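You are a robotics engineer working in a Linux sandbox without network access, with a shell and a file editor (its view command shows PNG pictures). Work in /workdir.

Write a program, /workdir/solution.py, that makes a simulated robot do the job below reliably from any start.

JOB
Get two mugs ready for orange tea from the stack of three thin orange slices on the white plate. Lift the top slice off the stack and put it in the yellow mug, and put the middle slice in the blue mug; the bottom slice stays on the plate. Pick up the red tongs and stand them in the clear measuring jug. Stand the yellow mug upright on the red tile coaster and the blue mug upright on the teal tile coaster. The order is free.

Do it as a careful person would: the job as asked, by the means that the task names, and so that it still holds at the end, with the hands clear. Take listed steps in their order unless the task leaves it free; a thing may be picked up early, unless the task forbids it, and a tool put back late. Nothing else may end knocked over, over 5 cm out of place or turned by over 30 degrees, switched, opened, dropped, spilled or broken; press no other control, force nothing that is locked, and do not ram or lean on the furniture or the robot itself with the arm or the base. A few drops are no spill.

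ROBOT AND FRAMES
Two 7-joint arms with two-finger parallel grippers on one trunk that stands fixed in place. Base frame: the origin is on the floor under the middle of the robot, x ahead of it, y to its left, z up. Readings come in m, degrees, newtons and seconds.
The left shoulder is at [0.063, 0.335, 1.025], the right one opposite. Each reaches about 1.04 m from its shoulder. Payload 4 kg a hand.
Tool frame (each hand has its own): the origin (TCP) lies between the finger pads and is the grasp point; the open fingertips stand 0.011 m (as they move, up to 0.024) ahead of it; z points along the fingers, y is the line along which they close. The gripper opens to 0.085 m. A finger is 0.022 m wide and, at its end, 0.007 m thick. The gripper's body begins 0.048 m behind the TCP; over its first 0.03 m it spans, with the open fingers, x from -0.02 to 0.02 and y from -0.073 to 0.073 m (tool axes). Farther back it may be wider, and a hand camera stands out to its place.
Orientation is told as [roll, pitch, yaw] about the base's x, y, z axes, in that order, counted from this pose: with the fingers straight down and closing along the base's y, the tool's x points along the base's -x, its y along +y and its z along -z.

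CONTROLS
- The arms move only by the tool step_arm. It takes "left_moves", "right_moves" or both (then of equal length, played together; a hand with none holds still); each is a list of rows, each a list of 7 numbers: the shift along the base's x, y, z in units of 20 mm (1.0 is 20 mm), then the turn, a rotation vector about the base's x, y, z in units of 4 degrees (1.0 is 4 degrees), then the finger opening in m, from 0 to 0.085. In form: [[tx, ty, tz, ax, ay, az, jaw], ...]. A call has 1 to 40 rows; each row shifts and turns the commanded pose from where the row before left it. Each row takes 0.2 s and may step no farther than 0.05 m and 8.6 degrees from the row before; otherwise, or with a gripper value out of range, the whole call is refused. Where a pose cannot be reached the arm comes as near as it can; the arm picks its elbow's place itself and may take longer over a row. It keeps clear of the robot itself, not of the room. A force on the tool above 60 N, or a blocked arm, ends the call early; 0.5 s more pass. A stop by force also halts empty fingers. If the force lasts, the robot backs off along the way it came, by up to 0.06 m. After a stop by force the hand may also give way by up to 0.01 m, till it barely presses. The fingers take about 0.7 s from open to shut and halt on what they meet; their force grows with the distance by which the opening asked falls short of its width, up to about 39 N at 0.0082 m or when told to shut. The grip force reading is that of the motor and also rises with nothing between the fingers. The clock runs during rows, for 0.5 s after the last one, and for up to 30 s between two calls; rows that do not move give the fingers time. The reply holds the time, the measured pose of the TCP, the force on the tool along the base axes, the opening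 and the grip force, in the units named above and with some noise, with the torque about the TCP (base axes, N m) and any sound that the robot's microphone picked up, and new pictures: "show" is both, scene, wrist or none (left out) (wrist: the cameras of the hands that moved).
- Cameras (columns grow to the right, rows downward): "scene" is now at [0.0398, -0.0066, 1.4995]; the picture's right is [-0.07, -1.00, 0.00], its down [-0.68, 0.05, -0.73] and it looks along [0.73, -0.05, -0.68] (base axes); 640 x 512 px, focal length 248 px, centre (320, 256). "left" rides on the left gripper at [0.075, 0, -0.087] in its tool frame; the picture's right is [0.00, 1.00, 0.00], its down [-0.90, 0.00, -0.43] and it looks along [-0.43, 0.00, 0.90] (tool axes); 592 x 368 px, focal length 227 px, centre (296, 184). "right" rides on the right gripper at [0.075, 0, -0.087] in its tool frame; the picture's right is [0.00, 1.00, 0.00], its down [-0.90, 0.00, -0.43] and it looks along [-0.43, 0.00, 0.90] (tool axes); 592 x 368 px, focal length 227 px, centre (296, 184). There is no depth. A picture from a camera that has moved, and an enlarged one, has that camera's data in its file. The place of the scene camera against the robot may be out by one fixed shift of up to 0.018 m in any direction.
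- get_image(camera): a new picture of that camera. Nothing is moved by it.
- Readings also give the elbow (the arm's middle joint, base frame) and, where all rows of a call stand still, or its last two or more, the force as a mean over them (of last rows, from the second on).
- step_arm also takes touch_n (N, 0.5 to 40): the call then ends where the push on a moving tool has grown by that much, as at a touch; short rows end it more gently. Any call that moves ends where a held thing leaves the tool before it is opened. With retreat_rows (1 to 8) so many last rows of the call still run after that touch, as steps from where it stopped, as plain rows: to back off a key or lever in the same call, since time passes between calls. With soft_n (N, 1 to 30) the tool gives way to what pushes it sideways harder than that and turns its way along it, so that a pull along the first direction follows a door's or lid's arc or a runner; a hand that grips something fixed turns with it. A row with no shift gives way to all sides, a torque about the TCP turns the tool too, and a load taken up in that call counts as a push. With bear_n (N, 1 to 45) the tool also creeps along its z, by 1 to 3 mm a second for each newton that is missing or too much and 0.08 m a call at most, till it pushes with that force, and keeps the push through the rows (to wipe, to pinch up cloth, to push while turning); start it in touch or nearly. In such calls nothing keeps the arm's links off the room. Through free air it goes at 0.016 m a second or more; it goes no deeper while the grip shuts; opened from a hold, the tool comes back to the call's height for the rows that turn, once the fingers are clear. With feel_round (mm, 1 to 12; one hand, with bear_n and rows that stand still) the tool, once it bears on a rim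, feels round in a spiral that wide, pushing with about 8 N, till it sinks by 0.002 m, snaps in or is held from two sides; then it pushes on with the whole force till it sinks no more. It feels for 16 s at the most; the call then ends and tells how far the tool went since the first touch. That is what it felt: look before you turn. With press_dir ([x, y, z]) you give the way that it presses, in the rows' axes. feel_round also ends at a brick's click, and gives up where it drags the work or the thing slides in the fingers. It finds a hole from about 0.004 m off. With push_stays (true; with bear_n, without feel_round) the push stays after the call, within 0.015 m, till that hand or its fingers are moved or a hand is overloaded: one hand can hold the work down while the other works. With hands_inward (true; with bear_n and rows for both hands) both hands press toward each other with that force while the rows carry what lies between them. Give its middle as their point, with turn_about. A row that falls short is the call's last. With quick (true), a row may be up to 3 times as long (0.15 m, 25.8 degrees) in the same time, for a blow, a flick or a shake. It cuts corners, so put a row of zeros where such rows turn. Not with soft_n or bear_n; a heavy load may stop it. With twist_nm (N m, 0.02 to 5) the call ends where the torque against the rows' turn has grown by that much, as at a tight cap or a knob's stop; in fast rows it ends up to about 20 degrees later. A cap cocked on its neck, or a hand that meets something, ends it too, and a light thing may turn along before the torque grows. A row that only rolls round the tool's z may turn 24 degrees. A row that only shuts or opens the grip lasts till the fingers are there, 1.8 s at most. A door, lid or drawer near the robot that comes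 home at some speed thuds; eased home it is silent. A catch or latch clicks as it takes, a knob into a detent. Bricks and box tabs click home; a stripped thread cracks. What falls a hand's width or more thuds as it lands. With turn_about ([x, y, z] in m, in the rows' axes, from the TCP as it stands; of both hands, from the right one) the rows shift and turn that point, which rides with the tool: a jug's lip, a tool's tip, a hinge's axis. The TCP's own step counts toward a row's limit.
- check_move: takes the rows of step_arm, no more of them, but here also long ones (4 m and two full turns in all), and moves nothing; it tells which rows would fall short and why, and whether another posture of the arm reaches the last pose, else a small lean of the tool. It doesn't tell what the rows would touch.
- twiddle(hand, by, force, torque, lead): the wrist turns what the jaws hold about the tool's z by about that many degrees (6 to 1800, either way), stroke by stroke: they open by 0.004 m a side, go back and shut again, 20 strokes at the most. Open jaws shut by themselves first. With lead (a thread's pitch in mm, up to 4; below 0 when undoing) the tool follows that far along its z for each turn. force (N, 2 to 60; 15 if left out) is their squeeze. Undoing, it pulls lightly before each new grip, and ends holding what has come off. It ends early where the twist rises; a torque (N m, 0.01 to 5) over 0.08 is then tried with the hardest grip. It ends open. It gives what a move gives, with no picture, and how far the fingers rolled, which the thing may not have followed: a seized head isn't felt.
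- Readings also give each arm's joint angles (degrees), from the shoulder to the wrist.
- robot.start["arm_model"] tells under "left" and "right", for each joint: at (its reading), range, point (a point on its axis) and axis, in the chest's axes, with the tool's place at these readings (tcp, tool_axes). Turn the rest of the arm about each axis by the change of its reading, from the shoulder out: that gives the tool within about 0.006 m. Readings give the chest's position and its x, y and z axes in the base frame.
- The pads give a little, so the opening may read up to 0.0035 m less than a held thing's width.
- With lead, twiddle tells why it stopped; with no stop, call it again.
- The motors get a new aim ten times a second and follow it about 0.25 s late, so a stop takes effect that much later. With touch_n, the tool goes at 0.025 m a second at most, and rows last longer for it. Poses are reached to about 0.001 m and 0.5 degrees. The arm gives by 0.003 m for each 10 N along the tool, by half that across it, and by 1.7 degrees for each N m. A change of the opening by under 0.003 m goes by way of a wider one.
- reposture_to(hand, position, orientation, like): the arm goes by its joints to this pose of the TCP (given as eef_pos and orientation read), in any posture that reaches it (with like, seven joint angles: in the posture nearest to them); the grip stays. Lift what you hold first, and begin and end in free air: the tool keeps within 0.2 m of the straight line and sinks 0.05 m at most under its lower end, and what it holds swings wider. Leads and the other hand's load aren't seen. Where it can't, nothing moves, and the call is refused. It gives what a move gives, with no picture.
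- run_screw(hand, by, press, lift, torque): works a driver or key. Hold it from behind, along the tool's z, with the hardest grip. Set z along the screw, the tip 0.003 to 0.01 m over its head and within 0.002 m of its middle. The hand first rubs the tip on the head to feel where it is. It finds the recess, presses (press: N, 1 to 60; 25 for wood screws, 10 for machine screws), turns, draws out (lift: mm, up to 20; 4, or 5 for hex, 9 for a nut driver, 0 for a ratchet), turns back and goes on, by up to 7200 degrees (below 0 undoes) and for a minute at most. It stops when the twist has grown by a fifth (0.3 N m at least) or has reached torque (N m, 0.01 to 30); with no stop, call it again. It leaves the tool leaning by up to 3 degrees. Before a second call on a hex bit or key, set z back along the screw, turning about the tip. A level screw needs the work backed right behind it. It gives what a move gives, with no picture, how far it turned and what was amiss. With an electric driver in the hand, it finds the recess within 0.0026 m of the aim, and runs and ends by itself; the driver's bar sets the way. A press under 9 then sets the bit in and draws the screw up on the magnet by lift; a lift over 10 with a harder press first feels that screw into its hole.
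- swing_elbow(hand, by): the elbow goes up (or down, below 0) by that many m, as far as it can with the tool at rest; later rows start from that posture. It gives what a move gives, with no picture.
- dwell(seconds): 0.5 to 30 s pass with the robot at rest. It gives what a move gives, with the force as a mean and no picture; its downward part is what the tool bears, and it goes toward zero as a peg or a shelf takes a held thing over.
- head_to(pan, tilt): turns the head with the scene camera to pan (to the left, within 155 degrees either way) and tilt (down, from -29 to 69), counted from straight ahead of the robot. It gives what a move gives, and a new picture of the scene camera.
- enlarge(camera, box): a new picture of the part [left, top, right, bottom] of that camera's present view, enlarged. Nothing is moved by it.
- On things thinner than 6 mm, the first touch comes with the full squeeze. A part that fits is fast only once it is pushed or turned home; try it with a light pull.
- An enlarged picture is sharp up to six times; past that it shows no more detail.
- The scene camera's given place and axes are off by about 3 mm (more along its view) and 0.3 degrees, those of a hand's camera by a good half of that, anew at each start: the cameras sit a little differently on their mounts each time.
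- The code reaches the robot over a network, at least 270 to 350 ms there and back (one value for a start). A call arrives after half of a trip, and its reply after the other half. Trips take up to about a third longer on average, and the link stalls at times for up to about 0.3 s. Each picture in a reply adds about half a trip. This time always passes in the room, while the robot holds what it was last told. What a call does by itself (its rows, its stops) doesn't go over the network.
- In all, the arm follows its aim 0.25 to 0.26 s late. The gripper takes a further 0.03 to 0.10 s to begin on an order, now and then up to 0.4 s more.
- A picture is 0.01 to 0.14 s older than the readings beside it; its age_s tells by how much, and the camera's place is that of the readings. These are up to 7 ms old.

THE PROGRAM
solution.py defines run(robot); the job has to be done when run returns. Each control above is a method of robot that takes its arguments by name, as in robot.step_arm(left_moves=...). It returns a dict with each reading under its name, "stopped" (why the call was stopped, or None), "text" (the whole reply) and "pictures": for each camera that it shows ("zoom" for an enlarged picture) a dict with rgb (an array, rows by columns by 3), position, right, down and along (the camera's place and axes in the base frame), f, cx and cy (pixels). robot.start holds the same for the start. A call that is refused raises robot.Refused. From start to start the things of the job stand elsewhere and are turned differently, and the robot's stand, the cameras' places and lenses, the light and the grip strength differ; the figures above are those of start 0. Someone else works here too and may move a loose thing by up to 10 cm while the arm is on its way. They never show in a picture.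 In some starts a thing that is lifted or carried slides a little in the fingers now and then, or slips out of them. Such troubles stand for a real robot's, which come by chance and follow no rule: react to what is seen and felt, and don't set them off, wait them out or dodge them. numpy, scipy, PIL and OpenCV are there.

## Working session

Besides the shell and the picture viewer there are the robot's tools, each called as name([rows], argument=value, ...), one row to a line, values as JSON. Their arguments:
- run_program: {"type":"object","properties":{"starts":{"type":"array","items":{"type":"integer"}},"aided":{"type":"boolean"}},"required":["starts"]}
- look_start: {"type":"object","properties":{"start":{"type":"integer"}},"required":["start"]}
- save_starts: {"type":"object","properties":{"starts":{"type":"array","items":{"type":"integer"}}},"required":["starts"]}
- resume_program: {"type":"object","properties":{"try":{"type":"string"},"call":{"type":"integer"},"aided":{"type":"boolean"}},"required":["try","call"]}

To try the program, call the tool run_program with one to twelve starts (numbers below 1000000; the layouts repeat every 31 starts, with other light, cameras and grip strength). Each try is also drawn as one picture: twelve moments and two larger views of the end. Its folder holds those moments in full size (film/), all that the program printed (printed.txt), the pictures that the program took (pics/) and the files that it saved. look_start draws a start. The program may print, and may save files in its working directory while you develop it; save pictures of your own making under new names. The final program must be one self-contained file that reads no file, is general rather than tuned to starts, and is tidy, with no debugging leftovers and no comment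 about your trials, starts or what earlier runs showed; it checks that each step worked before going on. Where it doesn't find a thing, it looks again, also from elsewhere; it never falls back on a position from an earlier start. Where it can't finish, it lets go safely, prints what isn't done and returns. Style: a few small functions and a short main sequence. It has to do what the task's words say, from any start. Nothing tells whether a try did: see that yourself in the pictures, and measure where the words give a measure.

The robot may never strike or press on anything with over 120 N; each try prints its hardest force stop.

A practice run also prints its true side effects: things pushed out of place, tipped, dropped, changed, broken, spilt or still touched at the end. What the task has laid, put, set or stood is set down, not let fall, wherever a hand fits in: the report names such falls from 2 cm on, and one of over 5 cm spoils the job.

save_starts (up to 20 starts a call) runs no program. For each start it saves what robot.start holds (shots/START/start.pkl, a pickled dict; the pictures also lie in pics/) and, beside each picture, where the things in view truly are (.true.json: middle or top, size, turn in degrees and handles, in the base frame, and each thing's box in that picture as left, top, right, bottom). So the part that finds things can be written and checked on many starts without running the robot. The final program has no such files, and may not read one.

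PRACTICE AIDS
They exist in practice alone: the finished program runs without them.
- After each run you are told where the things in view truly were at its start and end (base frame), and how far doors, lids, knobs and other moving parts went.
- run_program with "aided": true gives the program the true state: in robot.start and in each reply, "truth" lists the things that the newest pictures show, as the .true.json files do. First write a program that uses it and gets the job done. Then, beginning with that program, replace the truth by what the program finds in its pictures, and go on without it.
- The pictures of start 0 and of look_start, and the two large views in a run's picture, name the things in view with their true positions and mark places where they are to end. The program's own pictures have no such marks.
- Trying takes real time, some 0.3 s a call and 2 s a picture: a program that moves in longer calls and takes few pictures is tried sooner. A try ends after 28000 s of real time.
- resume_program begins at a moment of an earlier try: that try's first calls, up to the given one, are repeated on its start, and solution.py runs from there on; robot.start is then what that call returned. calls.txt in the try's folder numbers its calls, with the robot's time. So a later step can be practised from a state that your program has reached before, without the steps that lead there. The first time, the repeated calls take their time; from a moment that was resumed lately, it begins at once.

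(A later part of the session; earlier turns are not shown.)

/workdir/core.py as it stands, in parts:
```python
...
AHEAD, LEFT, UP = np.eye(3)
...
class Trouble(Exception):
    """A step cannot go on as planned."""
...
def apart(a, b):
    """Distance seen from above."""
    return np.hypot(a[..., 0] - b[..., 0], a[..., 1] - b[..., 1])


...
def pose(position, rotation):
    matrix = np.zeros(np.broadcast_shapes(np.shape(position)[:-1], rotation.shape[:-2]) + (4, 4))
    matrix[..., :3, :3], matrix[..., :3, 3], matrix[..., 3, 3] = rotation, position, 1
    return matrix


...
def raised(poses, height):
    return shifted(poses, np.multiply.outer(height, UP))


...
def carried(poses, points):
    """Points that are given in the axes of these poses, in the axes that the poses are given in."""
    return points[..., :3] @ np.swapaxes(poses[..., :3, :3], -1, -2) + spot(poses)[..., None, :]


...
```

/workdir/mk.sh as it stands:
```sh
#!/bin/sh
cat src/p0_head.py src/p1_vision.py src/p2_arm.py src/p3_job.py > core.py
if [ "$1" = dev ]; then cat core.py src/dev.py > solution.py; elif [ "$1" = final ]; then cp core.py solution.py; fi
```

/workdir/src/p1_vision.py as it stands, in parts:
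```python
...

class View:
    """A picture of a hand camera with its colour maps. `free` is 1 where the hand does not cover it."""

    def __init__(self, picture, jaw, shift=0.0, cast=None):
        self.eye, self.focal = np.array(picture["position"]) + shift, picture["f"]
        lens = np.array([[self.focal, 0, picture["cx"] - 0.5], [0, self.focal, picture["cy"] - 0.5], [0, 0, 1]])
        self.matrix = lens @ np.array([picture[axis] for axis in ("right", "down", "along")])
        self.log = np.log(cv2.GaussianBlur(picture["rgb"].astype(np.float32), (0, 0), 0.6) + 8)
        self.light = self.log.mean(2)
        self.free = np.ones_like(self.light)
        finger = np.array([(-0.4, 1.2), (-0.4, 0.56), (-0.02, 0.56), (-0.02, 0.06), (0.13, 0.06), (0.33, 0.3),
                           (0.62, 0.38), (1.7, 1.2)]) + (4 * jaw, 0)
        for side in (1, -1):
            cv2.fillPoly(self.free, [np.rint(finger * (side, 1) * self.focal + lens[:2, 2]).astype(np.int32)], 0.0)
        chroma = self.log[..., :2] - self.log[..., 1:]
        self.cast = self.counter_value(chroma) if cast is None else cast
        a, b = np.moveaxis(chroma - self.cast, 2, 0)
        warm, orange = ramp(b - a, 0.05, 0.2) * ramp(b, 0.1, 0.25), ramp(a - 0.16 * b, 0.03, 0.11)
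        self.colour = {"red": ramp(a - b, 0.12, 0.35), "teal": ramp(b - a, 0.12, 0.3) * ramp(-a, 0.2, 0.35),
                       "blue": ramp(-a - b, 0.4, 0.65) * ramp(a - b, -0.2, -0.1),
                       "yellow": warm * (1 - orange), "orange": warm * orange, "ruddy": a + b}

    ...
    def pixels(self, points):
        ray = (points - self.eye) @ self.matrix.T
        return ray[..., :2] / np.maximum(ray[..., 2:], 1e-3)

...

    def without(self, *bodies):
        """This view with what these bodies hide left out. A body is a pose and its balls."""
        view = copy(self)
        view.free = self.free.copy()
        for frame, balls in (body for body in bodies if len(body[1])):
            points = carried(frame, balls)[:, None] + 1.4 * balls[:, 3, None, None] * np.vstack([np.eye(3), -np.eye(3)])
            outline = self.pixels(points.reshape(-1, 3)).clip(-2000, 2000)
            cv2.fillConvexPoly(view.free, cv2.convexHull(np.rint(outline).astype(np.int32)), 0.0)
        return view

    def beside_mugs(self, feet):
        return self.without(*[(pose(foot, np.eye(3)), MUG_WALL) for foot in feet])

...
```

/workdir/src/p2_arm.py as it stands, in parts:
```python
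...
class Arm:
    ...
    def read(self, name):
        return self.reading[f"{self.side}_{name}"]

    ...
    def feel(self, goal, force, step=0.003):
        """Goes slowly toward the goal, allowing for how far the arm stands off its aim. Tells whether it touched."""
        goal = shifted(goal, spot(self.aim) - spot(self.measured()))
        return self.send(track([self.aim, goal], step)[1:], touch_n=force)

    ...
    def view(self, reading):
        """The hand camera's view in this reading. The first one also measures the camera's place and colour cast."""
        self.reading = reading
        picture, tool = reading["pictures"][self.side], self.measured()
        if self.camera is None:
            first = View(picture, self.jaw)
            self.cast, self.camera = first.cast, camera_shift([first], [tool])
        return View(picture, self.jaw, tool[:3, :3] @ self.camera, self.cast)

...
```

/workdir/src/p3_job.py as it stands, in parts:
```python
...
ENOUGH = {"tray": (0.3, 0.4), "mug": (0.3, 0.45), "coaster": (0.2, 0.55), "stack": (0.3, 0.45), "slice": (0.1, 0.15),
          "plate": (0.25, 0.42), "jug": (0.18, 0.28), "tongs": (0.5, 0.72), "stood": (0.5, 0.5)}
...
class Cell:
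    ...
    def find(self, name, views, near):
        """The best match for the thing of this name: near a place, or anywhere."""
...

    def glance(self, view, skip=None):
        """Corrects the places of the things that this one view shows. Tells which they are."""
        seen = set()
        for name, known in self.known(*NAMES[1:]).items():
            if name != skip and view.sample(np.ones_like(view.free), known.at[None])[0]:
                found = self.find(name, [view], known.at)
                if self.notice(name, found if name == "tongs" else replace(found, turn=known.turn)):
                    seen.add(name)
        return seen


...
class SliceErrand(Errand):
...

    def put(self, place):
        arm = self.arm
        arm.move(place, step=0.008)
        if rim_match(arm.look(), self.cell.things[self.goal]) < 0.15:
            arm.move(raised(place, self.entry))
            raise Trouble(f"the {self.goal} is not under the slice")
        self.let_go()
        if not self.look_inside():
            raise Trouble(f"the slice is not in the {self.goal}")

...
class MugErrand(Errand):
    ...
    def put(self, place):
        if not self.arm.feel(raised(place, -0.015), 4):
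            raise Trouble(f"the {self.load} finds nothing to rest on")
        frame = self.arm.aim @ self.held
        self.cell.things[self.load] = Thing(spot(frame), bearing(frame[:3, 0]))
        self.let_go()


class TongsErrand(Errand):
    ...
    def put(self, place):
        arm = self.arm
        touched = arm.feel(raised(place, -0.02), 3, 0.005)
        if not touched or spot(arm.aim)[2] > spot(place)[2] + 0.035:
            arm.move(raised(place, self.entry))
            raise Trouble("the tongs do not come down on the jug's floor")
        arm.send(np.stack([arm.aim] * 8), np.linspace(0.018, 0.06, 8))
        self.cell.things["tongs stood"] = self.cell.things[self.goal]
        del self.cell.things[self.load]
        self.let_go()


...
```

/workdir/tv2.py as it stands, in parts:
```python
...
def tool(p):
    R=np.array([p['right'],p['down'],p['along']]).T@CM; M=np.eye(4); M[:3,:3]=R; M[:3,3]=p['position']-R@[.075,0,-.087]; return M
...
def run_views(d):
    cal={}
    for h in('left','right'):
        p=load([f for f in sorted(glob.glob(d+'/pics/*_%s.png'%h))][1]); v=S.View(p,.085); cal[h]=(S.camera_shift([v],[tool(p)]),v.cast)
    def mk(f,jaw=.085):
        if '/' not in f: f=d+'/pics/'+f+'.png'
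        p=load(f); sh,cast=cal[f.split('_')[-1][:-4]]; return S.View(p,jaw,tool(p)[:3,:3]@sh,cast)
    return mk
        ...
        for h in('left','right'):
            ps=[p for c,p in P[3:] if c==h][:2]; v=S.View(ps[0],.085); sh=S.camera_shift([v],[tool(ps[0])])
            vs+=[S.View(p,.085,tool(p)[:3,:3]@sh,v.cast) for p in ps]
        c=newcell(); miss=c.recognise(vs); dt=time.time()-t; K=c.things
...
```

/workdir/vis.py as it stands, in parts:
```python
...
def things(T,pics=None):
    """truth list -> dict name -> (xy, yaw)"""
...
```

View /workdir/v/j.png

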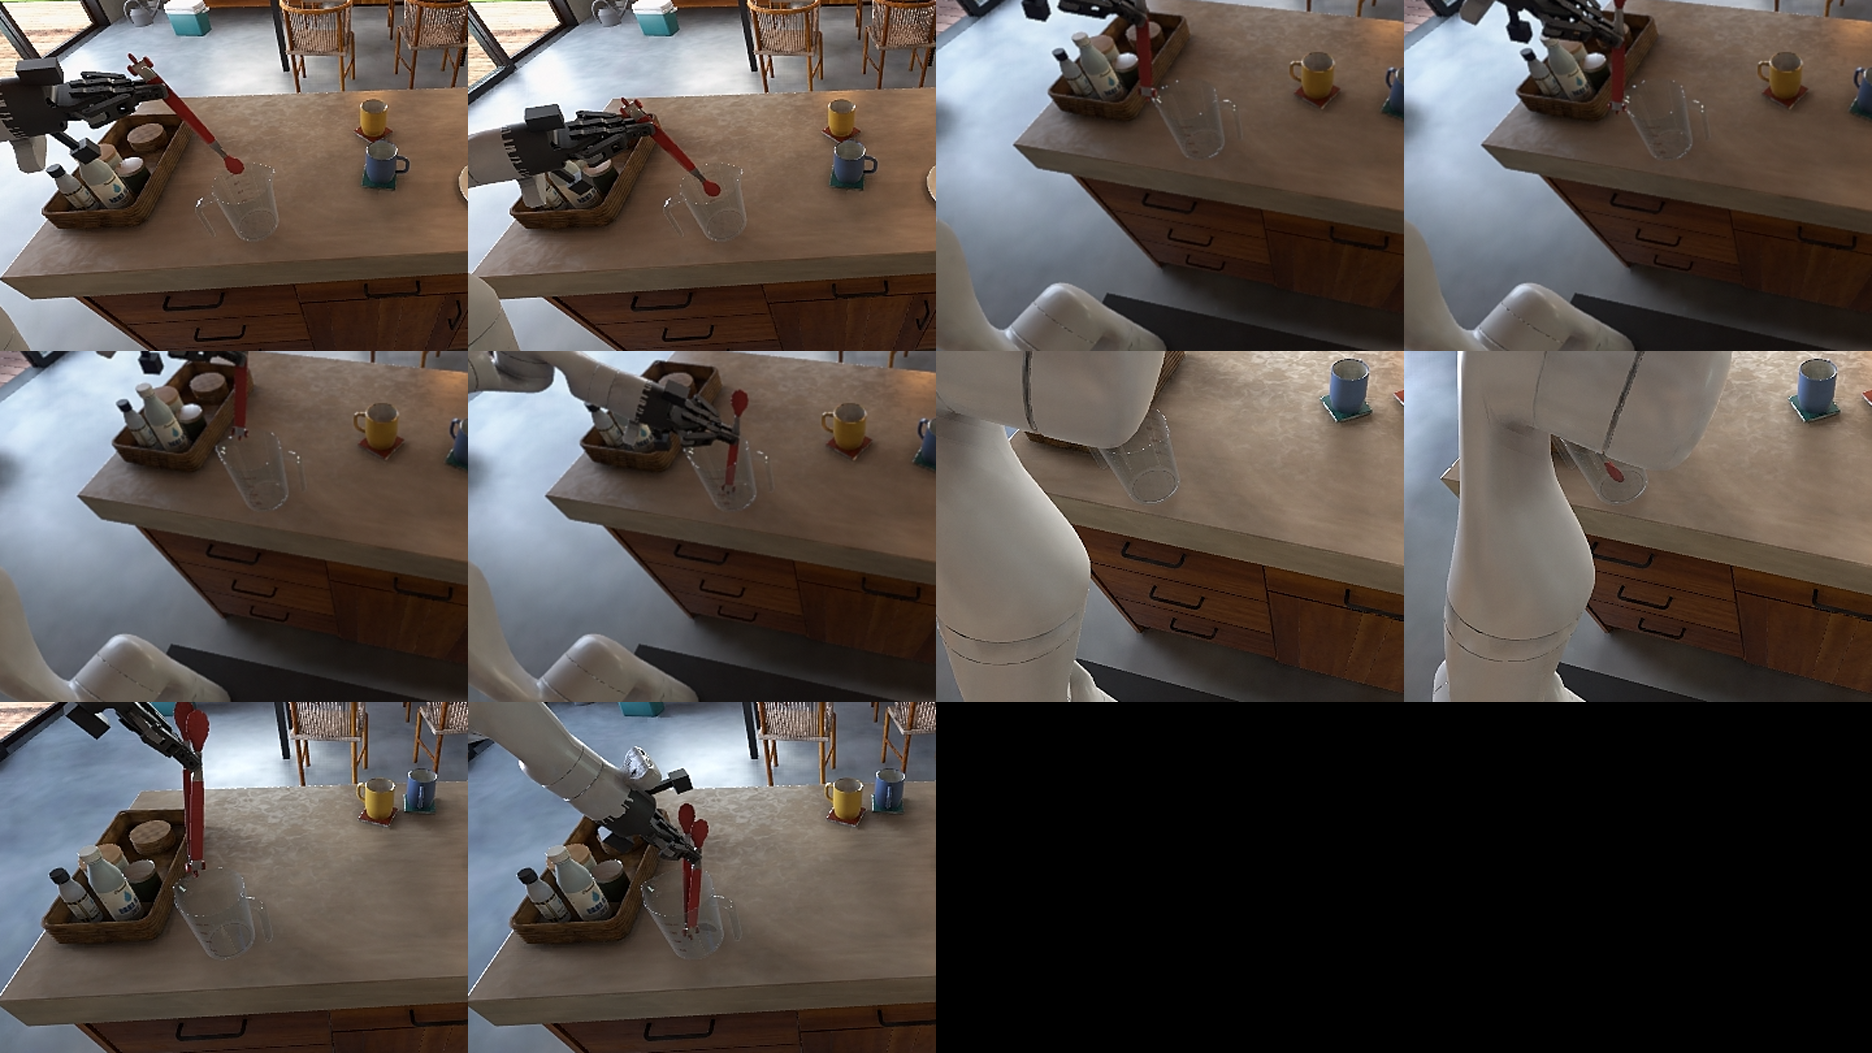

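```bash
cd /workdir && python3 - <<'EOF'
p='src/p1_vision.py'; s=open(p).read()
a=s.index('class View:'); b=s.index('        chroma = self.log')
s=s[:a]+'''class View:
    """A picture with its colour maps. `free` is 1 where nothing known hides the counter and what is on it."""

    def __init__(self, picture, shift=0.0, cast=None):
        self.eye, self.focal = np.array(picture["position"]) + shift, picture["f"]
        self.centre = np.array([picture["cx"], picture["cy"]]) - 0.5
        lens = np.c_[np.eye(3, 2) * self.focal, np.append(self.centre, 1)]
        self.matrix = lens @ np.array([picture[axis] for axis in ("right", "down", "along")])
        self.log = np.log(cv2.GaussianBlur(picture["rgb"].astype(np.float32), (0, 0), 0.6) + 8)
        self.light = self.log.mean(2)
        self.free = np.ones_like(self.light)
'''+s[b:]
a=s.index('    def without(self'); b=s.index('    def beside_mugs')
s=s[:a]+'''    def masked(self, outlines):
        view = copy(self)
        view.free = self.free.copy()
        for outline in outlines:
            cv2.fillPoly(view.free, [np.rint(outline).astype(np.int32)], 0.0)
        return view

    def past_fingers(self, jaw):
        """This view of a hand camera with its own fingers left out."""
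        finger = np.array([(-0.4, 1.2), (-0.4, 0.56), (-0.02, 0.56), (-0.02, 0.06), (0.13, 0.06), (0.33, 0.3),
                           (0.62, 0.38), (1.7, 1.2)]) + (4 * jaw, 0)
        return self.masked(finger * (side, 1) * self.focal + self.centre for side in (1, -1))

    def without(self, *bodies):
        """This view with what these bodies hide left out. A body is a pose and its balls."""
        spokes = 1.4 * np.vstack([np.eye(3), -np.eye(3)])
        clouds = [carried(frame, balls)[:, None] + balls[:, 3, None, None] * spokes for frame, balls in bodies if len(balls)]
        return self.masked(cv2.convexHull(np.float32(self.pixels(cloud.reshape(-1, 3)).clip(-2000, 2000))) for cloud in clouds)

'''+s[b:]
open(p,'w').write(s)
p='src/p2_arm.py'; s=open(p).read()
s=s.replace('first = View(picture, self.jaw)','first = View(picture)').replace('return View(picture, self.jaw, tool[:3, :3] @ self.camera, self.cast)','return View(picture, tool[:3, :3] @ self.camera, self.cast).past_fingers(self.jaw)')
open(p,'w').write(s)
p='src/p3_job.py'; s=open(p).read()
s=s.replace('''    def glance(self, view, skip=None):''','''    def head_view(self, place):
        """An enlarged picture of the head camera round this place."""
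        whole = View(self.robot.start["pictures"]["scene"], cast=0.0)
        middle, size = whole.pixels(place + 0.07 * UP), whole.free.shape[::-1]
        box = np.rint(np.clip([middle - (100, 80), middle + (100, 80)], 0, size)).astype(int)
        return View(self.robot.enlarge(camera="scene", box=box.ravel().tolist())["pictures"]["zoom"], cast=0.0)

    def glance(self, view, skip=None):''')
s=s.replace('''    def put(self, place):
        arm = self.arm
        touched = arm.feel(raised(place, -0.02), 3, 0.005)
''','''    def put(self, place):
        """The hand hides the jug from its own camera here, so the head has the last look at it."""
        arm, jug = self.arm, self.cell.things[self.goal]
        sighted = self.cell.find(self.goal, [self.cell.head_view(jug.at)], jug.at)
        if sighted.match > ENOUGH["jug"][1] and apart(sighted.at, jug.at) > 0.04:
            raise Trouble("the jug is not under the tongs")
        touched = arm.feel(raised(place, -0.02), 3, 0.005)
''').replace('''self.cell.things["tongs stood"] = self.cell.things[self.goal]''','''self.cell.things["tongs stood"] = jug''')
open(p,'w').write(s)
s=open('tv2.py').read()
s=s.replace("v=S.View(p,.085); cal","v=S.View(p); cal").replace("return S.View(p,jaw,tool(p)[:3,:3]@sh,cast)","return S.View(p,tool(p)[:3,:3]@sh,cast).past_fingers(jaw)").replace("v=S.View(ps[0],.085)","v=S.View(ps[0])").replace("S.View(p,.085,tool(p)[:3,:3]@sh,v.cast)","S.View(p,tool(p)[:3,:3]@sh,v.cast).past_fingers(.085)")
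open('tv2.py','w').write(s)
EOF
./mk.sh dev && python3 -c "import solution" && timeout 25 python3 tv2.py
```

```text
 0 Y  -2 -0  -1 0.73 |B  -2  0   3 0.65 |R   1  2   0 0.86 |T   0  1  -0 0.81 |J  -3 -3  -3 0.52 0.17 |t   4  6   1 0.98 |s   4 -3 0.76 |p   3  2 0.70 stray 0.00 [] 3.9s
 2 Y  -3  0  -4 0.68 |B   2 -2   4 0.74 |R   0  0  -0 0.85 |T   0  1   0 0.76 |J   0 -1   0 0.34 0.19 |t   3  0  -2 0.96 |s  -1 -0 0.69 |p  -3  1 0.68 stray 0.00 [] 3.8s
 3 Y  -3 -0   0 0.74 |B  -1 -1  -4 0.77 |R  -3  0   0 0.86 |T  -1  1   2 0.82 |J  -4 -4  15 0.39 0.20 |t  -5  3   0 0.97 |s   1 -3 0.77 |p  -0 -1 0.68 stray 0.00 [] 3.7s
 4 Y  -0 -1   1 0.79 |B  -0 -1  -6 0.81 |R   0  0  -0 0.87 |T   0  0  -0 0.86 |J   0 -2   0 0.57 0.21 |t   7 -1  -0 0.95 |s   1 -2 0.85 |p   0  1 0.63 stray 0.00 [] 3.8s
```

run_program(starts=[0,2,3,4,5,6,7,8,9,10,11,14], aided=true)

```text
start 0: the program ran to its end; ended at 392 s after 125 calls; force stops 0; side effects: measure tipped; measure was pushed out of place; picture: runs/008_start0/film.png
truly, at the start (base frame, m): orange slice middle [0.56, -0.431, 0.9], turned 90.0 degrees; mug middle [0.49, -0.004, 0.92], turned -19.0 degrees; orange slice middle [0.56, -0.431, 0.892], turned 90.0 degrees; mug middle [0.498, -0.174, 0.92], turned -103.0 degrees; tongs middle [0.776, 0.157, 0.89], turned 16.0 degrees; measuring jug middle [0.505, 0.231, 0.947], turned 120.0 degrees; tile coaster middle [0.848, -0.088, 0.879], turned 41.0 degrees; tile coaster middle [0.648, -0.089, 0.879], turned 79.0 degrees
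truly, at the end (base frame, m): mug middle [0.863, -0.092, 0.928], turned -19.0 degrees; orange slice middle [0.649, -0.092, 0.893], turned -79.0 degrees; mug middle [0.646, -0.109, 0.928], turned -99.0 degrees; tongs middle [0.781, 0.155, 0.89], turned 16.0 degrees; measuring jug middle [0.7, 0.247, 0.926], turned -10.0 degrees; tile coaster middle [0.848, -0.088, 0.879], turned 41.0 degrees; tile coaster middle [0.648, -0.089, 0.879], turned 79.0 degrees; hand gel bottle middle [0.585, 0.56, 0.975], turned -18.0 degrees; repellent bottle middle [0.58, 0.635, 0.953], turned 16.0 degrees; candle jar lid middle [0.675, 0.62, 0.97], turned 90.0 degrees; tea tin lid middle [0.652, 0.54, 0.948], turned 90.0 degrees
truly, parts that move: cutlery top drawer slides from 0 (shut) to 425 (open) mm: 0 at the start, 0 to 0 on the way, 0 at the end; plate drawer slides from 0 (shut) to 425 (open) mm: 0 at the start, 0 to 0 on the way, 0 at the end
Trouble: the right arm fell short or was stopped: stopped in row 6 (right hand): the held thing left the tool; the commanded pose is now the measured one.
Trouble: a finger came down on the tongs.
Not done: the yellow mug on the red coaster, the tongs in the jug

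start 2: the program ran to its end; ended at 417 s after 132 calls; force stops 0; side effects: none; picture: runs/008_start2/film.png
truly, at the start (base frame, m): orange slice middle [0.497, -0.31, 0.9], turned 90.0 degrees; mug middle [0.435, 0.081, 0.92], turned 92.0 degrees; orange slice middle [0.497, -0.31, 0.892], turned 90.0 degrees; mug middle [0.571, 0.007, 0.92], turned 52.0 degrees; tongs middle [0.701, 0.36, 0.89], turned -151.0 degrees; measuring jug middle [0.453, 0.368, 0.947], turned -84.0 degrees; tile coaster middle [0.721, 0.108, 0.879], turned -26.0 degrees; tile coaster middle [0.708, -0.116, 0.879], turned -19.0 degrees; fruit plate middle [0.514, -0.28, 0.884], turned 90.0 degrees; orange slice middle [0.497, -0.31, 0.884], turned 90.0 degrees
truly, at the end (base frame, m): orange slice middle [0.719, 0.107, 0.893], turned 76.0 degrees; mug middle [0.721, 0.124, 0.928], turned 84.0 degrees; orange slice middle [0.709, -0.115, 0.893], turned 100.0 degrees; mug middle [0.718, -0.101, 0.928], turned 55.0 degrees; tongs middle [0.478, 0.349, 1.017], turned -75.0 degrees; measuring jug middle [0.453, 0.369, 0.947], turned -84.0 degrees; tile coaster middle [0.721, 0.108, 0.879], turned -26.0 degrees; tile coaster middle [0.708, -0.116, 0.879], turned -19.0 degrees; hand gel bottle middle [0.585, 0.61, 0.975], turned -18.0 degrees; repellent bottle middle [0.58, 0.685, 0.953], turned 16.0 degrees; tea tin lid middle [0.652, 0.59, 0.948], turned 90.0 degrees; candle jar lid middle [0.675, 0.67, 0.97], turned 90.0 degrees
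truly, parts that move: plate drawer slides from 0 (shut) to 425 (open) mm: 0 at the start, 0 to 0 on the way, 0 at the end; cutlery top drawer slides from 0 (shut) to 425 (open) mm: 0 at the start, 0 to 0 on the way, 0 at the end
Not done: the yellow mug on the red coaster

start 3: the program ran to its end; ended at 406 s after 129 calls; force stops 0; side effects: none; picture: runs/008_start3/film.png
truly, at the start (base frame, m): orange slice middle [0.56, -0.389, 0.9], turned 90.0 degrees; mug middle [0.547, 0.017, 0.92], turned 112.0 degrees; orange slice middle [0.56, -0.389, 0.892], turned 90.0 degrees; mug middle [0.51, -0.17, 0.92], turned -164.0 degrees; tongs middle [0.599, 0.273, 0.89], turned 108.0 degrees; measuring jug middle [0.455, 0.406, 0.947], turned 87.0 degrees; tile coaster middle [0.699, 0.003, 0.879], turned 84.0 degrees; tile coaster middle [0.845, -0.304, 0.879], turned -95.0 degrees
truly, at the end (base frame, m): orange slice middle [0.698, 0.005, 0.893], turned 82.0 degrees; mug middle [0.692, 0.022, 0.928], turned 109.0 degrees; mug middle [0.825, -0.307, 0.928], turned -172.0 degrees; tongs middle [0.476, 0.356, 1.009], turned 145.0 degrees; measuring jug middle [0.454, 0.406, 0.947], turned 87.0 degrees; tile coaster middle [0.699, 0.003, 0.879], turned 84.0 degrees; tile coaster middle [0.845, -0.304, 0.879], turned -95.0 degrees; hand gel bottle middle [0.585, 0.61, 0.975], turned -18.0 degrees; repellent bottle middle [0.58, 0.685, 0.953], turned 16.0 degrees; tea tin lid middle [0.652, 0.59, 0.948], turned 90.0 degrees; candle jar lid middle [0.675, 0.67, 0.97], turned 90.0 degrees
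truly, parts that move: cutlery top drawer slides from 0 (shut) to 425 (open) mm: 0 at the start, 0 to 0 on the way, 0 at the end; plate drawer slides from 0 (shut) to 425 (open) mm: 0 at the start, 0 to 0 on the way, 0 at the end; linen top drawer slides from 0 (shut) to 425 (open) mm: 0 at the start, 0 to 0 on the way, 0 at the end
Not done: the yellow mug on the red coaster

start 4: the program ran to its end; ended at 228 s after 75 calls; force stops 0; side effects: none; picture: runs/008_start4/film.png
truly, at the start (base frame, m): orange slice middle [0.698, -0.46, 0.9], turned 90.0 degrees; mug middle [0.597, -0.015, 0.92], turned 71.0 degrees; orange slice middle [0.698, -0.46, 0.892], turned 90.0 degrees; mug middle [0.624, -0.163, 0.92], turned 170.0 degrees; tongs middle [0.983, 0.226, 0.89], turned -146.0 degrees; measuring jug middle [0.515, 0.227, 0.947], turned -108.0 degrees; tile coaster middle [0.932, -0.098, 0.879], turned 156.0 degrees; tile coaster middle [0.978, -0.225, 0.879], turned -97.0 degrees
truly, at the end (base frame, m): orange slice middle [0.591, -0.032, 0.885], turned 91.0 degrees; mug middle [0.597, -0.015, 0.92], turned 71.0 degrees; mug middle [0.959, -0.22, 0.928], turned 161.0 degrees; tongs middle [0.983, 0.226, 0.89], turned -146.0 degrees; measuring jug middle [0.515, 0.227, 0.947], turned -108.0 degrees; tile coaster middle [0.932, -0.098, 0.879], turned 156.0 degrees; tile coaster middle [0.978, -0.225, 0.879], turned -97.0 degrees; repellent bottle middle [0.58, 0.535, 0.953], turned 16.0 degrees; hand gel bottle middle [0.585, 0.46, 0.975], turned -18.0 degrees; candle jar lid middle [0.675, 0.52, 0.97], turned 90.0 degrees
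truly, parts that move: plate drawer slides from 0 (shut) to 425 (open) mm: 0 at the start, 0 to 0 on the way, 0 at the end; cutlery top drawer slides from 0 (shut) to 425 (open) mm: 0 at the start, 0 to 0 on the way, 0 at the end
Giving up: it found no way there; nothing moved.
Not done: the yellow mug on the red coaster, the tongs in the jug

start 5: the program ran to its end; ended at 380 s after 123 calls; force stops 0; side effects: none; picture: runs/008_start5/film.png
truly, at the start (base frame, m): orange slice middle [0.498, -0.31, 0.9], turned 90.0 degrees; mug middle [0.5, 0.131, 0.92], turned -93.0 degrees; orange slice middle [0.498, -0.31, 0.892], turned 90.0 degrees; mug middle [0.435, -0.032, 0.92], turned -93.0 degrees; tongs middle [0.749, 0.283, 0.89], turned -159.0 degrees; measuring jug middle [0.478, 0.328, 0.947], turned -54.0 degrees; tile coaster middle [0.806, -0.075, 0.879], turned 175.0 degrees; tile coaster middle [0.741, -0.233, 0.879], turned -92.0 degrees; fruit plate middle [0.515, -0.28, 0.884], turned 90.0 degrees; orange slice middle [0.498, -0.31, 0.884], turned 90.0 degrees
truly, at the end (base frame, m): mug middle [0.799, -0.095, 0.928], turned -113.0 degrees; mug middle [0.738, -0.252, 0.928], turned -97.0 degrees; tongs middle [0.493, 0.306, 1.015], turned -75.0 degrees; measuring jug middle [0.477, 0.328, 0.947], turned -54.0 degrees; tile coaster middle [0.806, -0.075, 0.879], turned 175.0 degrees; tile coaster middle [0.741, -0.233, 0.879], turned -92.0 degrees; hand gel bottle middle [0.585, 0.61, 0.975], turned -18.0 degrees; repellent bottle middle [0.58, 0.685, 0.953], turned 16.0 degrees; tea tin lid middle [0.652, 0.59, 0.948], turned 90.0 degrees; candle jar lid middle [0.675, 0.67, 0.97], turned 90.0 degrees
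truly, parts that move: plate drawer slides from 0 (shut) to 425 (open) mm: 0 at the start, 0 to 0 on the way, 0 at the end; cutlery top drawer slides from 0 (shut) to 425 (open) mm: 0 at the start, 0 to 0 on the way, 0 at the end; linen top drawer slides from 0 (shut) to 425 (open) mm: 0 at the start, 0 to 0 on the way, 0 at the end
Not done: nothing

start 6: the program ran to its end; ended at 466 s after 148 calls; force stops 0; side effects: none; picture: runs/008_start6/film.png
truly, at the start (base frame, m): orange slice middle [0.56, -0.461, 0.9], turned 90.0 degrees; mug middle [0.511, -0.052, 0.92], turned -70.0 degrees; orange slice middle [0.56, -0.461, 0.892], turned 90.0 degrees; mug middle [0.477, -0.231, 0.92], turned -44.0 degrees; tongs middle [0.748, 0.238, 0.89], turned 177.0 degrees; measuring jug middle [0.52, 0.136, 0.947], turned -89.0 degrees; tile coaster middle [0.677, -0.241, 0.879], turned 55.0 degrees; tile coaster middle [0.844, -0.119, 0.879], turned 34.0 degrees; orange slice middle [0.56, -0.461, 0.884], turned 90.0 degrees; fruit plate middle [0.577, -0.431, 0.884], turned 90.0 degrees
truly, at the end (base frame, m): mug middle [0.678, -0.258, 0.928], turned -86.0 degrees; mug middle [0.856, -0.131, 0.928], turned -39.0 degrees; tongs middle [0.534, 0.119, 1.006], turned -90.0 degrees; measuring jug middle [0.52, 0.136, 0.947], turned -89.0 degrees; tile coaster middle [0.677, -0.241, 0.879], turned 55.0 degrees; tile coaster middle [0.844, -0.119, 0.879], turned 34.0 degrees; hand gel bottle middle [0.585, 0.56, 0.975], turned -18.0 degrees; repellent bottle middle [0.58, 0.635, 0.953], turned 16.0 degrees; candle jar lid middle [0.675, 0.62, 0.97], turned 90.0 degrees; tea tin lid middle [0.652, 0.54, 0.948], turned 90.0 degrees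; orange slice middle [0.56, -0.461, 0.884], turned 90.0 degrees
truly, parts that move: cutlery top drawer slides from 0 (shut) to 425 (open) mm: 0 at the start, 0 to 0 on the way, 0 at the end; plate drawer slides from 0 (shut) to 425 (open) mm: 0 at the start, 0 to 0 on the way, 0 at the end; linen top drawer slides from 0 (shut) to 425 (open) mm: 0 at the start, 0 to 0 on the way, 0 at the end
Trouble: the tongs are not between the fingers.
Not done: the yellow mug on the red coaster

start 7: the program ran to its end; ended at 421 s after 123 calls; force stops 0; side effects: none; picture: runs/008_start7/film.png
truly, at the start (base frame, m): orange slice middle [0.56, -0.452, 0.9], turned 90.0 degrees; mug middle [0.454, 0.057, 0.92], turned 14.0 degrees; orange slice middle [0.56, -0.452, 0.892], turned 90.0 degrees; mug middle [0.507, -0.169, 0.92], turned -131.0 degrees; tongs middle [0.64, -0.043, 0.89], turned 177.0 degrees; measuring jug middle [0.54, 0.382, 0.947], turned -91.0 degrees; tile coaster middle [0.734, 0.064, 0.879], turned 170.0 degrees; tile coaster middle [0.681, -0.18, 0.879], turned -4.0 degrees
truly, at the end (base frame, m): orange slice middle [0.732, 0.065, 0.893], turned 92.0 degrees; mug middle [0.749, 0.07, 0.928], turned 14.0 degrees; mug middle [0.669, -0.192, 0.928], turned -131.0 degrees; tongs middle [0.505, 0.368, 1.021], turned -124.0 degrees; measuring jug middle [0.54, 0.38, 0.947], turned -93.0 degrees; tile coaster middle [0.734, 0.064, 0.879], turned 170.0 degrees; tile coaster middle [0.681, -0.18, 0.879], turned -4.0 degrees; hand gel bottle middle [0.585, 0.61, 0.975], turned -18.0 degrees; repellent bottle middle [0.58, 0.685, 0.953], turned 16.0 degrees; tea tin lid middle [0.652, 0.59, 0.948], turned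 90.0 degrees; candle jar lid middle [0.675, 0.67, 0.97], turned 90.0 degrees; orange slice middle [0.56, -0.452, 0.884], turned 90.0 degrees
truly, parts that move: cutlery top drawer slides from 0 (shut) to 425 (open) mm: 0 at the start, 0 to 0 on the way, 0 at the end; plate drawer slides from 0 (shut) to 425 (open) mm: 0 at the start, 0 to 0 on the way, 0 at the end
Not done: nothing

start 8: the program ran to its end; ended at 430 s after 132 calls; force stops 0; side effects: none; picture: runs/008_start8/film.png
truly, at the start (base frame, m): orange slice middle [0.503, -0.41, 0.9], turned 90.0 degrees; mug middle [0.45, 0.008, 0.92], turned 90.0 degrees; orange slice middle [0.503, -0.41, 0.892], turned 90.0 degrees; mug middle [0.49, -0.137, 0.92], turned -114.0 degrees; tongs middle [0.788, 0.313, 0.89], turned -154.0 degrees; measuring jug middle [0.466, 0.187, 0.947], turned 75.0 degrees; tile coaster middle [0.818, -0.044, 0.879], turned -116.0 degrees; tile coaster middle [0.659, -0.042, 0.879], turned 32.0 degrees
truly, at the end (base frame, m): mug middle [0.826, -0.027, 0.928], turned 62.0 degrees; orange slice middle [0.66, -0.044, 0.893], turned 91.0 degrees; mug middle [0.652, -0.061, 0.928], turned -114.0 degrees; tongs middle [0.479, 0.162, 1.021], turned 109.0 degrees; measuring jug middle [0.48, 0.132, 0.947], turned 75.0 degrees; tile coaster middle [0.818, -0.044, 0.879], turned -116.0 degrees; tile coaster middle [0.659, -0.042, 0.879], turned 32.0 degrees; repellent bottle middle [0.58, 0.585, 0.953], turned 16.0 degrees; hand gel bottle middle [0.585, 0.51, 0.975], turned -18.0 degrees; candle jar lid middle [0.675, 0.57, 0.97], turned 90.0 degrees; tea tin lid middle [0.652, 0.49, 0.948], turned 90.0 degrees; orange slice middle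 [0.503, -0.41, 0.884], turned 90.0 degrees
truly, parts that move: plate drawer slides from 0 (shut) to 425 (open) mm: 0 at the start, 0 to 0 on the way, 0 at the end; cutlery top drawer slides from 0 (shut) to 425 (open) mm: 0 at the start, 0 to 0 on the way, 0 at the end
Not done: the yellow mug on the red coaster

start 9: the program ran to its end; ended at 512 s after 158 calls; force stops 0; side effects: none; picture: runs/008_start9/film.png
truly, at the start (base frame, m): orange slice middle [0.56, -0.264, 0.9], turned 90.0 degrees; mug middle [0.506, 0.269, 0.92], turned 176.0 degrees; orange slice middle [0.56, -0.264, 0.892], turned 90.0 degrees; mug middle [0.502, 0.018, 0.92], turned -17.0 degrees; tongs middle [0.735, 0.322, 0.89], turned 5.0 degrees; measuring jug middle [0.474, 0.435, 0.947], turned 90.0 degrees; tile coaster middle [0.857, -0.066, 0.879], turned -50.0 degrees; tile coaster middle [0.798, 0.098, 0.879], turned 37.0 degrees; fruit plate middle [0.577, -0.234, 0.884], turned 90.0 degrees; orange slice middle [0.56, -0.264, 0.884], turned 90.0 degrees
truly, at the end (base frame, m): mug middle [0.837, -0.065, 0.928], turned 180.0 degrees; orange slice middle [0.797, 0.097, 0.893], turned 116.0 degrees; mug middle [0.814, 0.093, 0.928], turned -13.0 degrees; tongs middle [0.491, 0.458, 1.01], turned -92.0 degrees; measuring jug middle [0.474, 0.434, 0.947], turned 90.0 degrees; tile coaster middle [0.857, -0.066, 0.879], turned -50.0 degrees; tile coaster middle [0.798, 0.098, 0.879], turned 37.0 degrees; hand gel bottle middle [0.585, 0.61, 0.975], turned -18.0 degrees; repellent bottle middle [0.58, 0.685, 0.953], turned 16.0 degrees; tea tin lid middle [0.652, 0.59, 0.948], turned 90.0 degrees; candle jar lid middle [0.675, 0.67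, 0.97], turned 90.0 degrees
truly, parts that move: plate drawer slides from 0 (shut) to 425 (open) mm: 0 at the start, 0 to 0 on the way, 0 at the end; linen top drawer slides from 0 (shut) to 425 (open) mm: 0 at the start, 0 to 0 on the way, 0 at the end
Trouble: the right arm fell short or was stopped: stopped in row 14 (right hand): the held thing left the tool; the commanded pose is now the measured one.
Not done: the yellow mug on the red coaster

start 10: the program ran to its end; ended at 401 s after 129 calls; force stops 0; side effects: none; picture: runs/008_start10/film.png
truly, at the start (base frame, m): orange slice middle [0.56, -0.48, 0.9], turned 90.0 degrees; mug middle [0.549, 0.06, 0.92], turned -167.0 degrees; orange slice middle [0.56, -0.48, 0.892], turned 90.0 degrees; mug middle [0.542, -0.278, 0.92], turned -170.0 degrees; tongs middle [0.739, 0.147, 0.89], turned -47.0 degrees; measuring jug middle [0.503, 0.266, 0.947], turned 70.0 degrees; tile coaster middle [0.611, -0.125, 0.879], turned -93.0 degrees; tile coaster middle [0.769, -0.468, 0.879], turned 156.0 degrees; fruit plate middle [0.577, -0.45, 0.884], turned 90.0 degrees; orange slice middle [0.56, -0.48, 0.884], turned 90.0 degrees
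truly, at the end (base frame, m): orange slice middle [0.612, -0.124, 0.893], turned 90.0 degrees; mug middle [0.595, -0.128, 0.928], turned -167.0 degrees; mug middle [0.752, -0.469, 0.928], turned -173.0 degrees; tongs middle [0.533, 0.274, 1.01], turned -125.0 degrees; measuring jug middle [0.503, 0.265, 0.947], turned 71.0 degrees; tile coaster middle [0.611, -0.125, 0.879], turned -93.0 degrees; tile coaster middle [0.769, -0.468, 0.879], turned 156.0 degrees; repellent bottle middle [0.58, 0.585, 0.953], turned 16.0 degrees; hand gel bottle middle [0.585, 0.51, 0.975], turned -18.0 degrees; candle jar lid middle [0.675, 0.57, 0.97], turned 90.0 degrees; orange slice middle [0.56, -0.48, 0.884], turned 90.0 degrees; tea tin lid middle [0.652, 0.49, 0.948], turned 90.0 degrees
truly, parts that move: cutlery top drawer slides from 0 (shut) to 425 (open) mm: 0 at the start, 0 to 0 on the way, 0 at the end; plate drawer slides from 0 (shut) to 425 (open) mm: 0 at the start, 0 to 0 on the way, 0 at the end; linen top drawer slides from 0 (shut) to 425 (open) mm: 0 at the start, 0 to 0 on the way, 0 at the end
Not done: the yellow mug on the red coaster

start 11: the program ran to its end; ended at 511 s after 155 calls; force stops 0; side effects: none; picture: runs/008_start11/film.png
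truly, at the start (base frame, m): orange slice middle [0.652, -0.36, 0.9], turned 90.0 degrees; mug middle [0.468, 0.12, 0.92], turned -163.0 degrees; orange slice middle [0.652, -0.36, 0.892], turned 90.0 degrees; mug middle [0.553, -0.1, 0.92], turned 128.0 degrees; tongs middle [0.792, 0.147, 0.89], turned 95.0 degrees; measuring jug middle [0.57, 0.299, 0.947], turned -137.0 degrees; tile coaster middle [0.897, 0.127, 0.879], turned 106.0 degrees; tile coaster middle [0.93, -0.009, 0.879], turned -56.0 degrees
truly, at the end (base frame, m): mug middle [0.879, 0.13, 0.928], turned 169.0 degrees; mug middle [0.919, 0.005, 0.928], turned 124.0 degrees; tongs middle [0.57, 0.285, 1.013], turned 48.0 degrees; measuring jug middle [0.578, 0.314, 0.947], turned -132.0 degrees; tile coaster middle [0.897, 0.127, 0.879], turned 106.0 degrees; tile coaster middle [0.93, -0.009, 0.879], turned -56.0 degrees; hand gel bottle middle [0.585, 0.56, 0.975], turned -18.0 degrees; repellent bottle middle [0.58, 0.635, 0.953], turned 16.0 degrees; candle jar lid middle [0.675, 0.62, 0.97], turned 90.0 degrees; tea tin lid middle [0.652, 0.54, 0.948], turned 90.0 degrees
truly, parts that move: plate drawer slides from 0 (shut) to 425 (open) mm: 0 at the start, 0 to 0 on the way, 0 at the end; cutlery top drawer slides from 0 (shut) to 425 (open) mm: 0 at the start, 0 to 0 on the way, 0 at the end
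Trouble: the right arm fell short or was stopped: stopped in row 5 (right hand): the held thing left the tool; the commanded pose is now the measured one.
Not done: the yellow mug on the red coaster

start 14: the program ran to its end; ended at 177 s after 55 calls; force stops 0; side effects: none; picture: runs/008_start14/film.png
truly, at the start (base frame, m): orange slice middle [0.717, -0.41, 0.9], turned 90.0 degrees; mug middle [0.511, -0.016, 0.92], turned -24.0 degrees; orange slice middle [0.717, -0.41, 0.892], turned 90.0 degrees; mug middle [0.674, -0.111, 0.92], turned 89.0 degrees; tongs middle [0.891, 0.092, 0.89], turned -70.0 degrees; measuring jug middle [0.653, 0.291, 0.947], turned 58.0 degrees; tile coaster middle [0.708, 0.081, 0.879], turned 91.0 degrees; tile coaster middle [0.944, -0.138, 0.879], turned 144.0 degrees
truly, at the end (base frame, m): orange slice middle [0.495, -0.009, 0.885], turned 89.0 degrees; mug middle [0.511, -0.016, 0.92], turned -24.0 degrees; orange slice middle [0.717, -0.41, 0.892], turned 90.0 degrees; mug middle [0.944, -0.123, 0.928], turned 86.0 degrees; tongs middle [0.891, 0.092, 0.89], turned -70.0 degrees; measuring jug middle [0.653, 0.291, 0.947], turned 58.0 degrees; tile coaster middle [0.708, 0.081, 0.879], turned 91.0 degrees; tile coaster middle [0.944, -0.138, 0.879], turned 144.0 degrees; repellent bottle middle [0.58, 0.585, 0.953], turned 16.0 degrees; hand gel bottle middle [0.585, 0.51, 0.975], turned -18.0 degrees; candle jar lid middle [0.675, 0.57, 0.97], turned 90.0 degrees; tea tin lid middle [0.652, 0.49, 0.948], turned 90.0 degrees
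truly, parts that move: plate drawer slides from 0 (shut) to 425 (open) mm: 0 at the start, 0 to 0 on the way, 0 at the end; cutlery top drawer slides from 0 (shut) to 425 (open) mm: 0 at the start, 0 to 0 on the way, 0 at the end
Giving up: it found no way there; nothing moved.
Not done: a slice in the blue mug, the yellow mug on the red coaster, the tongs in the jug
```

```bash
cd /workdir && cat > lg.py <<'EOF'
import sys,re
def show(path, lo=0, hi=10**9, brief=False, full=False):
    insurvey=False; n=0
    for l in open(path):
        l=l.rstrip()
        m=re.match(r'(\d+) ',l)
        if m: n=int(m.group(1))
        if l.startswith('SURVEY'): insurvey=True
        if l.startswith('ERRAND'): insurvey=False
        if not lo<=n<=hi: continue
        if not full:
            if insurvey and not (l.startswith('      T') or l.startswith('TROUBLE') or 'stopped' in l or 'reach' in l or re.search(r'F (stray).* m0\.[1-9]',l) or 'V find' in l): continue
            if l.startswith('    F') and not insurvey:
                d=re.search(r'd\[(\S+) (\S+)',l)
                if brief and d and abs(float(d.group(1)))+abs(float(d.group(2)))<8: continue
            if brief and m and not ('stopped' in l or 'reach' in l or 'sound' in l): continue
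        l=re.sub(r'stopped in row (\d+) \(\w+ hand\): the force on the tool changed.*',r'TOUCH r\1',l)
        l=re.sub(r'; the commanded pose.*','',l)
        if not ('stopped' in l or 'reach' in l or full): l=re.sub(r' J \[.*?\]','',l)
        print(re.sub(r' +',' ',l)[:220])
a=sys.argv[1:]; b='-b' in a; f='-f' in a; a=[x for x in a if x not in('-b','-f')]
show('runs/%s/log.txt'%a[0], *map(int,a[1:]), brief=b, full=f)
EOF
grep -n "ERRAND\|TROUBLE" runs/008_start0/log.txt; python3 lg.py 008_start0 100 130 -f | cut -c1-190
```

```text
28:ERRAND a slice in the yellow mug
84:ERRAND a slice in the blue mug
112:TROUBLE the right arm fell short or was stopped: stopped in row 6 (right hand): the held thing left the tool; the commanded pose is now the measured one
141:ERRAND the yellow mug on the red coaster
209:ERRAND the blue mug on the teal coaster
274:ERRAND the tongs in the jug
289:TROUBLE a finger came down on the tongs
100 t304 reposture_to left J [-52 -1 -7 73 -2 88 4] [0.3498, 0.6002, 1.2505]
101 t306 reposture_to right J [-69 -0 -25 73 -2 88 5] [0.3504, -0.6005, 1.2505]
102 t309 both 8 [0.3592, 0.4398, 1.2505] [0.3601, -0.4404, 1.2496] J [-42 -10 -9 81 -13 92 31] [-63 -11 -24 81 -17 93 36]
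103 t312 both 8 [0.3496, 0.1988, 1.2496] [0.3507, -0.1988, 1.2491] J [-43 -26 -39 86 -17 86 -0] [-62 -33 -39 86 -30 93 14]
104 t315 both 10 [0.6396, 0.2198, 1.2196] [0.6407, -0.2207, 1.2187] J [-122 -24 -105 71 -31 64 12] [-120 -30 -94 71 -42 68 18]
105 t320 both 14 [0.3495, 0.6009, 1.2496] [0.3492, -0.6004, 1.2501] J [-105 -0 -60 73 -2 87 5] [-142 -4 -88 72 -9 88 12]
 F tray [0.702 0.48 0.875] 0 m0.66 d[-4.0 -4.0 0.0] 0.0s
 F yellow mug [ 0.8537 -0.0797 0.875 ] -24 m0.71 d[5.0 5.0 -8.0] 0.8s
 F blue mug [ 0.6497 -0.0919 0.883 ] -100 m0.70 d[1.0 -1.0 0.2] 1.3s
 F red coaster [ 0.849 -0.087 0.875] 42 m0.12 0.3s
 F teal coaster [ 0.648 -0.087 0.875] 78 m0.49 d[1.0 3.0 0.0] 0.1s
 F stack [ 0.5615 -0.43 0.888 ] 0 m0.86 d[0.0 0.0 0.0] 0.1s
 F stray slice [0.4475 0.4725 0.895 ] 0 m-0.00 0.2s
 F plate [ 0.579 -0.4 0.875] 0 m0.73 d[1.0 -2.0 0.0] 0.1s
 F jug [0.5095 0.217 0.875 ] 117 m0.63 d[0.0 0.0 0.0] 0.8s
 F tongs [0.7838 0.1464 0.875 ] 17 m0.98 d[4.9 2.5 0.0] 0.4s
106 t326 both 9 [0.5597, 0.4605, 1.2495] [0.5601, -0.4608, 1.2499] J [-66 19 -69 66 16 77 3] [-158 -17 -111 66 -36 84 39]
107 t330 both 11 [0.4801, 0.139, 1.2703] [0.4789, -0.1402, 1.2692] J [-6 18 -62 55 33 101 -43] [-110 -20 -108 55 -18 98 -8]
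108 t334 both 14 [0.3497, 0.5996, 1.2492] [0.3496, -0.5995, 1.2492] J [-66 -1 -21 73 -2 88 4] [-108 27 -112 72 39 98 -30]
 F tray [0.706 0.48 0.875] 0 m0.70 d[4.0 0.0 0.0] 0.1s
 F yellow mug [ 0.8537 -0.0797 0.875 ] -24 m0.71 d[0.0 0.0 0.0] 1.3s
 F blue mug [ 0.6497 -0.0919 0.883 ] -100 m0.70 d[0.0 0.0 0.0] 2.2s
 F red coaster [ 0.848 -0.087 0.875] 40 m0.15 0.3s
 F teal coaster [ 0.648 -0.087 0.875] 78 m0.47 d[1.0 3.0 0.0] 0.1s
 F stack [ 0.5615 -0.4295 0.888 ] 0 m0.71 d[0.0 0.5 0.0] 0.1s
 F stray slice [ 0.8425 -0.0775 0.895 ] 0 m0.02 0.2s
 F plate [ 0.577 -0.399 0.875] 0 m0.74 d[-2.0 1.0 0.0] 0.1s
 F jug [0.5095 0.217 0.875 ] 117 m0.83 d[0.0 0.0 0.0] 1.2s
 F tongs [0.7797 0.1442 0.875 ] 16 m0.92 d[-4.1 -2.2 0.0] 0.4s
ERRAND the tongs in the jug
 PLAN left 1.83 [0.714 0.125 0.906] az16 t25 xaz16 0.3s
 PLAN right 4.68 [0.674 0.104 0.908] az40 t50 xaz172 0.3s
109 t345 l 18 [0.685 0.116 0.988] err [-0.3 -0.8 -1.7] jaw 0.059 w 0.0590 g 0 F [-0 -1 0] J [7 44 -41 68 51 67 -69]
 T measuring jug [0.666, 0.211, 0.95] yaw -11.0 tilt 62 [0.851, 1.048] tool [-8.5 -95.9 38.0]
110 t347 swing_elbow left J [21 38 -11 68 28 58 -56] [0.6848, 0.1168, 0.9881]
 T measuring jug [0.677, 0.213, 0.94] yaw -35.0 tilt 66 [0.822, 1.059]
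111 t348 l 1 look [0.685 0.117 0.988] err [-0.3 -0.6 -1.3] jaw 0.059 w 0.0590 g 0 F [-0 -1 0] J [21 38 -11 68 28 58 -56]
 F teal coaster [ 0.642 -0.072 0.875] 58 m0.17 d[-5.0 18.0 0.0] 0.1s
 F tongs [0.7806 0.1449 0.875 ] 16 m0.76 d[1.0 0.7 0.0] 0.4s
 PLAN left 1.83 [0.714 0.126 0.906] az16 t25 xaz16 0.3s
112 t351 l 5 [0.714 0.126 0.945] err [-0.4 -0.1 4.2] jaw 0.059 w 0.0600 g 3 F [-6 1 6] J [20 44 -9 67 29 54 -56]
 T tongs [0.781, 0.155, 0.89] yaw 16.0 tilt 0 [0.875, 0.905] tool [41.9 -8.2 80.9]
 T measuring jug [0.705, 0.224, 0.937] yaw -29.0 tilt 71 [0.821, 1.053] tool [13.5 -96.5 16.5]
113 t352 l 9 touch [0.714 0.126 0.944] err [-0.4 0.4 42.7] jaw 0.059 w 0.0595 g 2 F [0 1 1] J [20 44 -9 67 29 55 -56] TOUCH r3
TROUBLE a finger came down on the tongs
114 t354 l 2 [0.715 0.125 0.944] err [0.4 -1.2 -0.3] jaw 0.085 w 0.0853 g 0 F [0 -0 0] J [20 44 -10 67 29 54 -55]
115 t358 l 14 [0.662 0.108 1.062] err [-0.3 -1.3 0.4] jaw 0.085 w 0.0853 g 0 F [1 0 -0] J [23 34 -11 63 26 68 -53]
 T measuring jug [0.7, 0.247, 0.926] yaw -10.0 tilt 86 [0.846, 1.006] tool [10.4 -122.7 155.6]
116 t362 l 18 [0.35 0.598 1.25 ] err [0.1 -1.9 -0.2] jaw 0.085 w 0.0853 g 0 F [-0 1 0] J [-22 -2 22 74 -2 88 4]
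END False
SURVEY {'thorough': True}
117 t364 reposture_to left J [-39 -1 5 74 -2 88 4] [0.3502, 0.5996, 1.2496]
118 t370 reposture_to right J [-56 -1 -12 73 -2 88 4] [0.3507, -0.5999, 1.2501]
119 t372 both 8 [0.3599, 0.4398, 1.2498] [0.3599, -0.4395, 1.2498] J [-29 -10 1 82 -10 91 28] [-48 -10 -12 81 -14 92 32]
120 t375 both 8 [0.3499, 0.199, 1.2508] [0.3498, -0.1997, 1.2499] J [-28 -21 -37 86 -8 84 -10] [-49 -28 -40 86 -21 88 4]
121 t378 both 10 [0.6411, 0.2195, 1.221] [0.6406, -0.2196, 1.2209] J [-19 19 -53 70 35 65 -33] [-122 -25 -104 71 -33 64 12]
122 t382 both 14 [0.3487, 0.6007, 1.2507] [0.3494, -0.6004, 1.2505] J [-71 -1 -25 73 -2 88 5] [-108 0 -63 72 -1 88 5]
123 t385 both 9 [0.5599, 0.4603, 1.2489] [0.5593, -0.4594, 1.2501] J [-52 12 -43 66 2 75 12] [-67 19 -71 66 18 77 2]
124 t388 both 11 [0.4796, 0.1411, 1.27] [0.4793, -0.1387, 1.2699] J [-2 16 -52 55 28 99 -40] [-6 18 -62 55 33 101 -43]
125 t392 both 14 [0.3497, 0.5999, 1.2506] [0.3489, -0.5996, 1.2498] J [-51 -1 -6 73 -2 88 4] [-68 -1 -23 73 -2 88 5]
 F tray [0.706 0.484 0.875] 0 m0.67 d[0.0 4.0 0.0] 0.1s
 F yellow mug [ 0.8512 -0.0812 0.875 ] -20 m0.72 d[-2.5 -1.5 0.0] 1.1s
 F blue mug [ 0.6522 -0.0899 0.883 ] -104 m0.74 d[2.5 2.0 0.0] 1.9s
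 F red coaster [ 0.848 -0.086 0.875] 42 m0.24 0.3s
 F teal coaster [ 0.648 -0.088 0.875] 78 m0.46 d[1.0 2.0 0.0] 0.1s
 F stack [ 0.5615 -0.4295 0.888 ] 0 m0.67 d[0.0 0.0 0.0] 0.1s
 F stray slice [0.4515 0.4765 0.895 ] 0 m-0.00 0.2s
 F plate [ 0.578 -0.398 0.875] 0 m0.74 d[1.0 1.0 0.0] 0.1s
 F jug [0.4495 0.2055 0.875 ] 129 m0.21 d[-60.0 -11.5 0.0] 1.2s
 F jug [ 0.7915 -0.021 0.875 ] -132 m0.22 2.1s
 F tongs [0.7837 0.1431 0.875 ] 16 m0.92 d[3.1 -1.8 0.0] 0.4s
```

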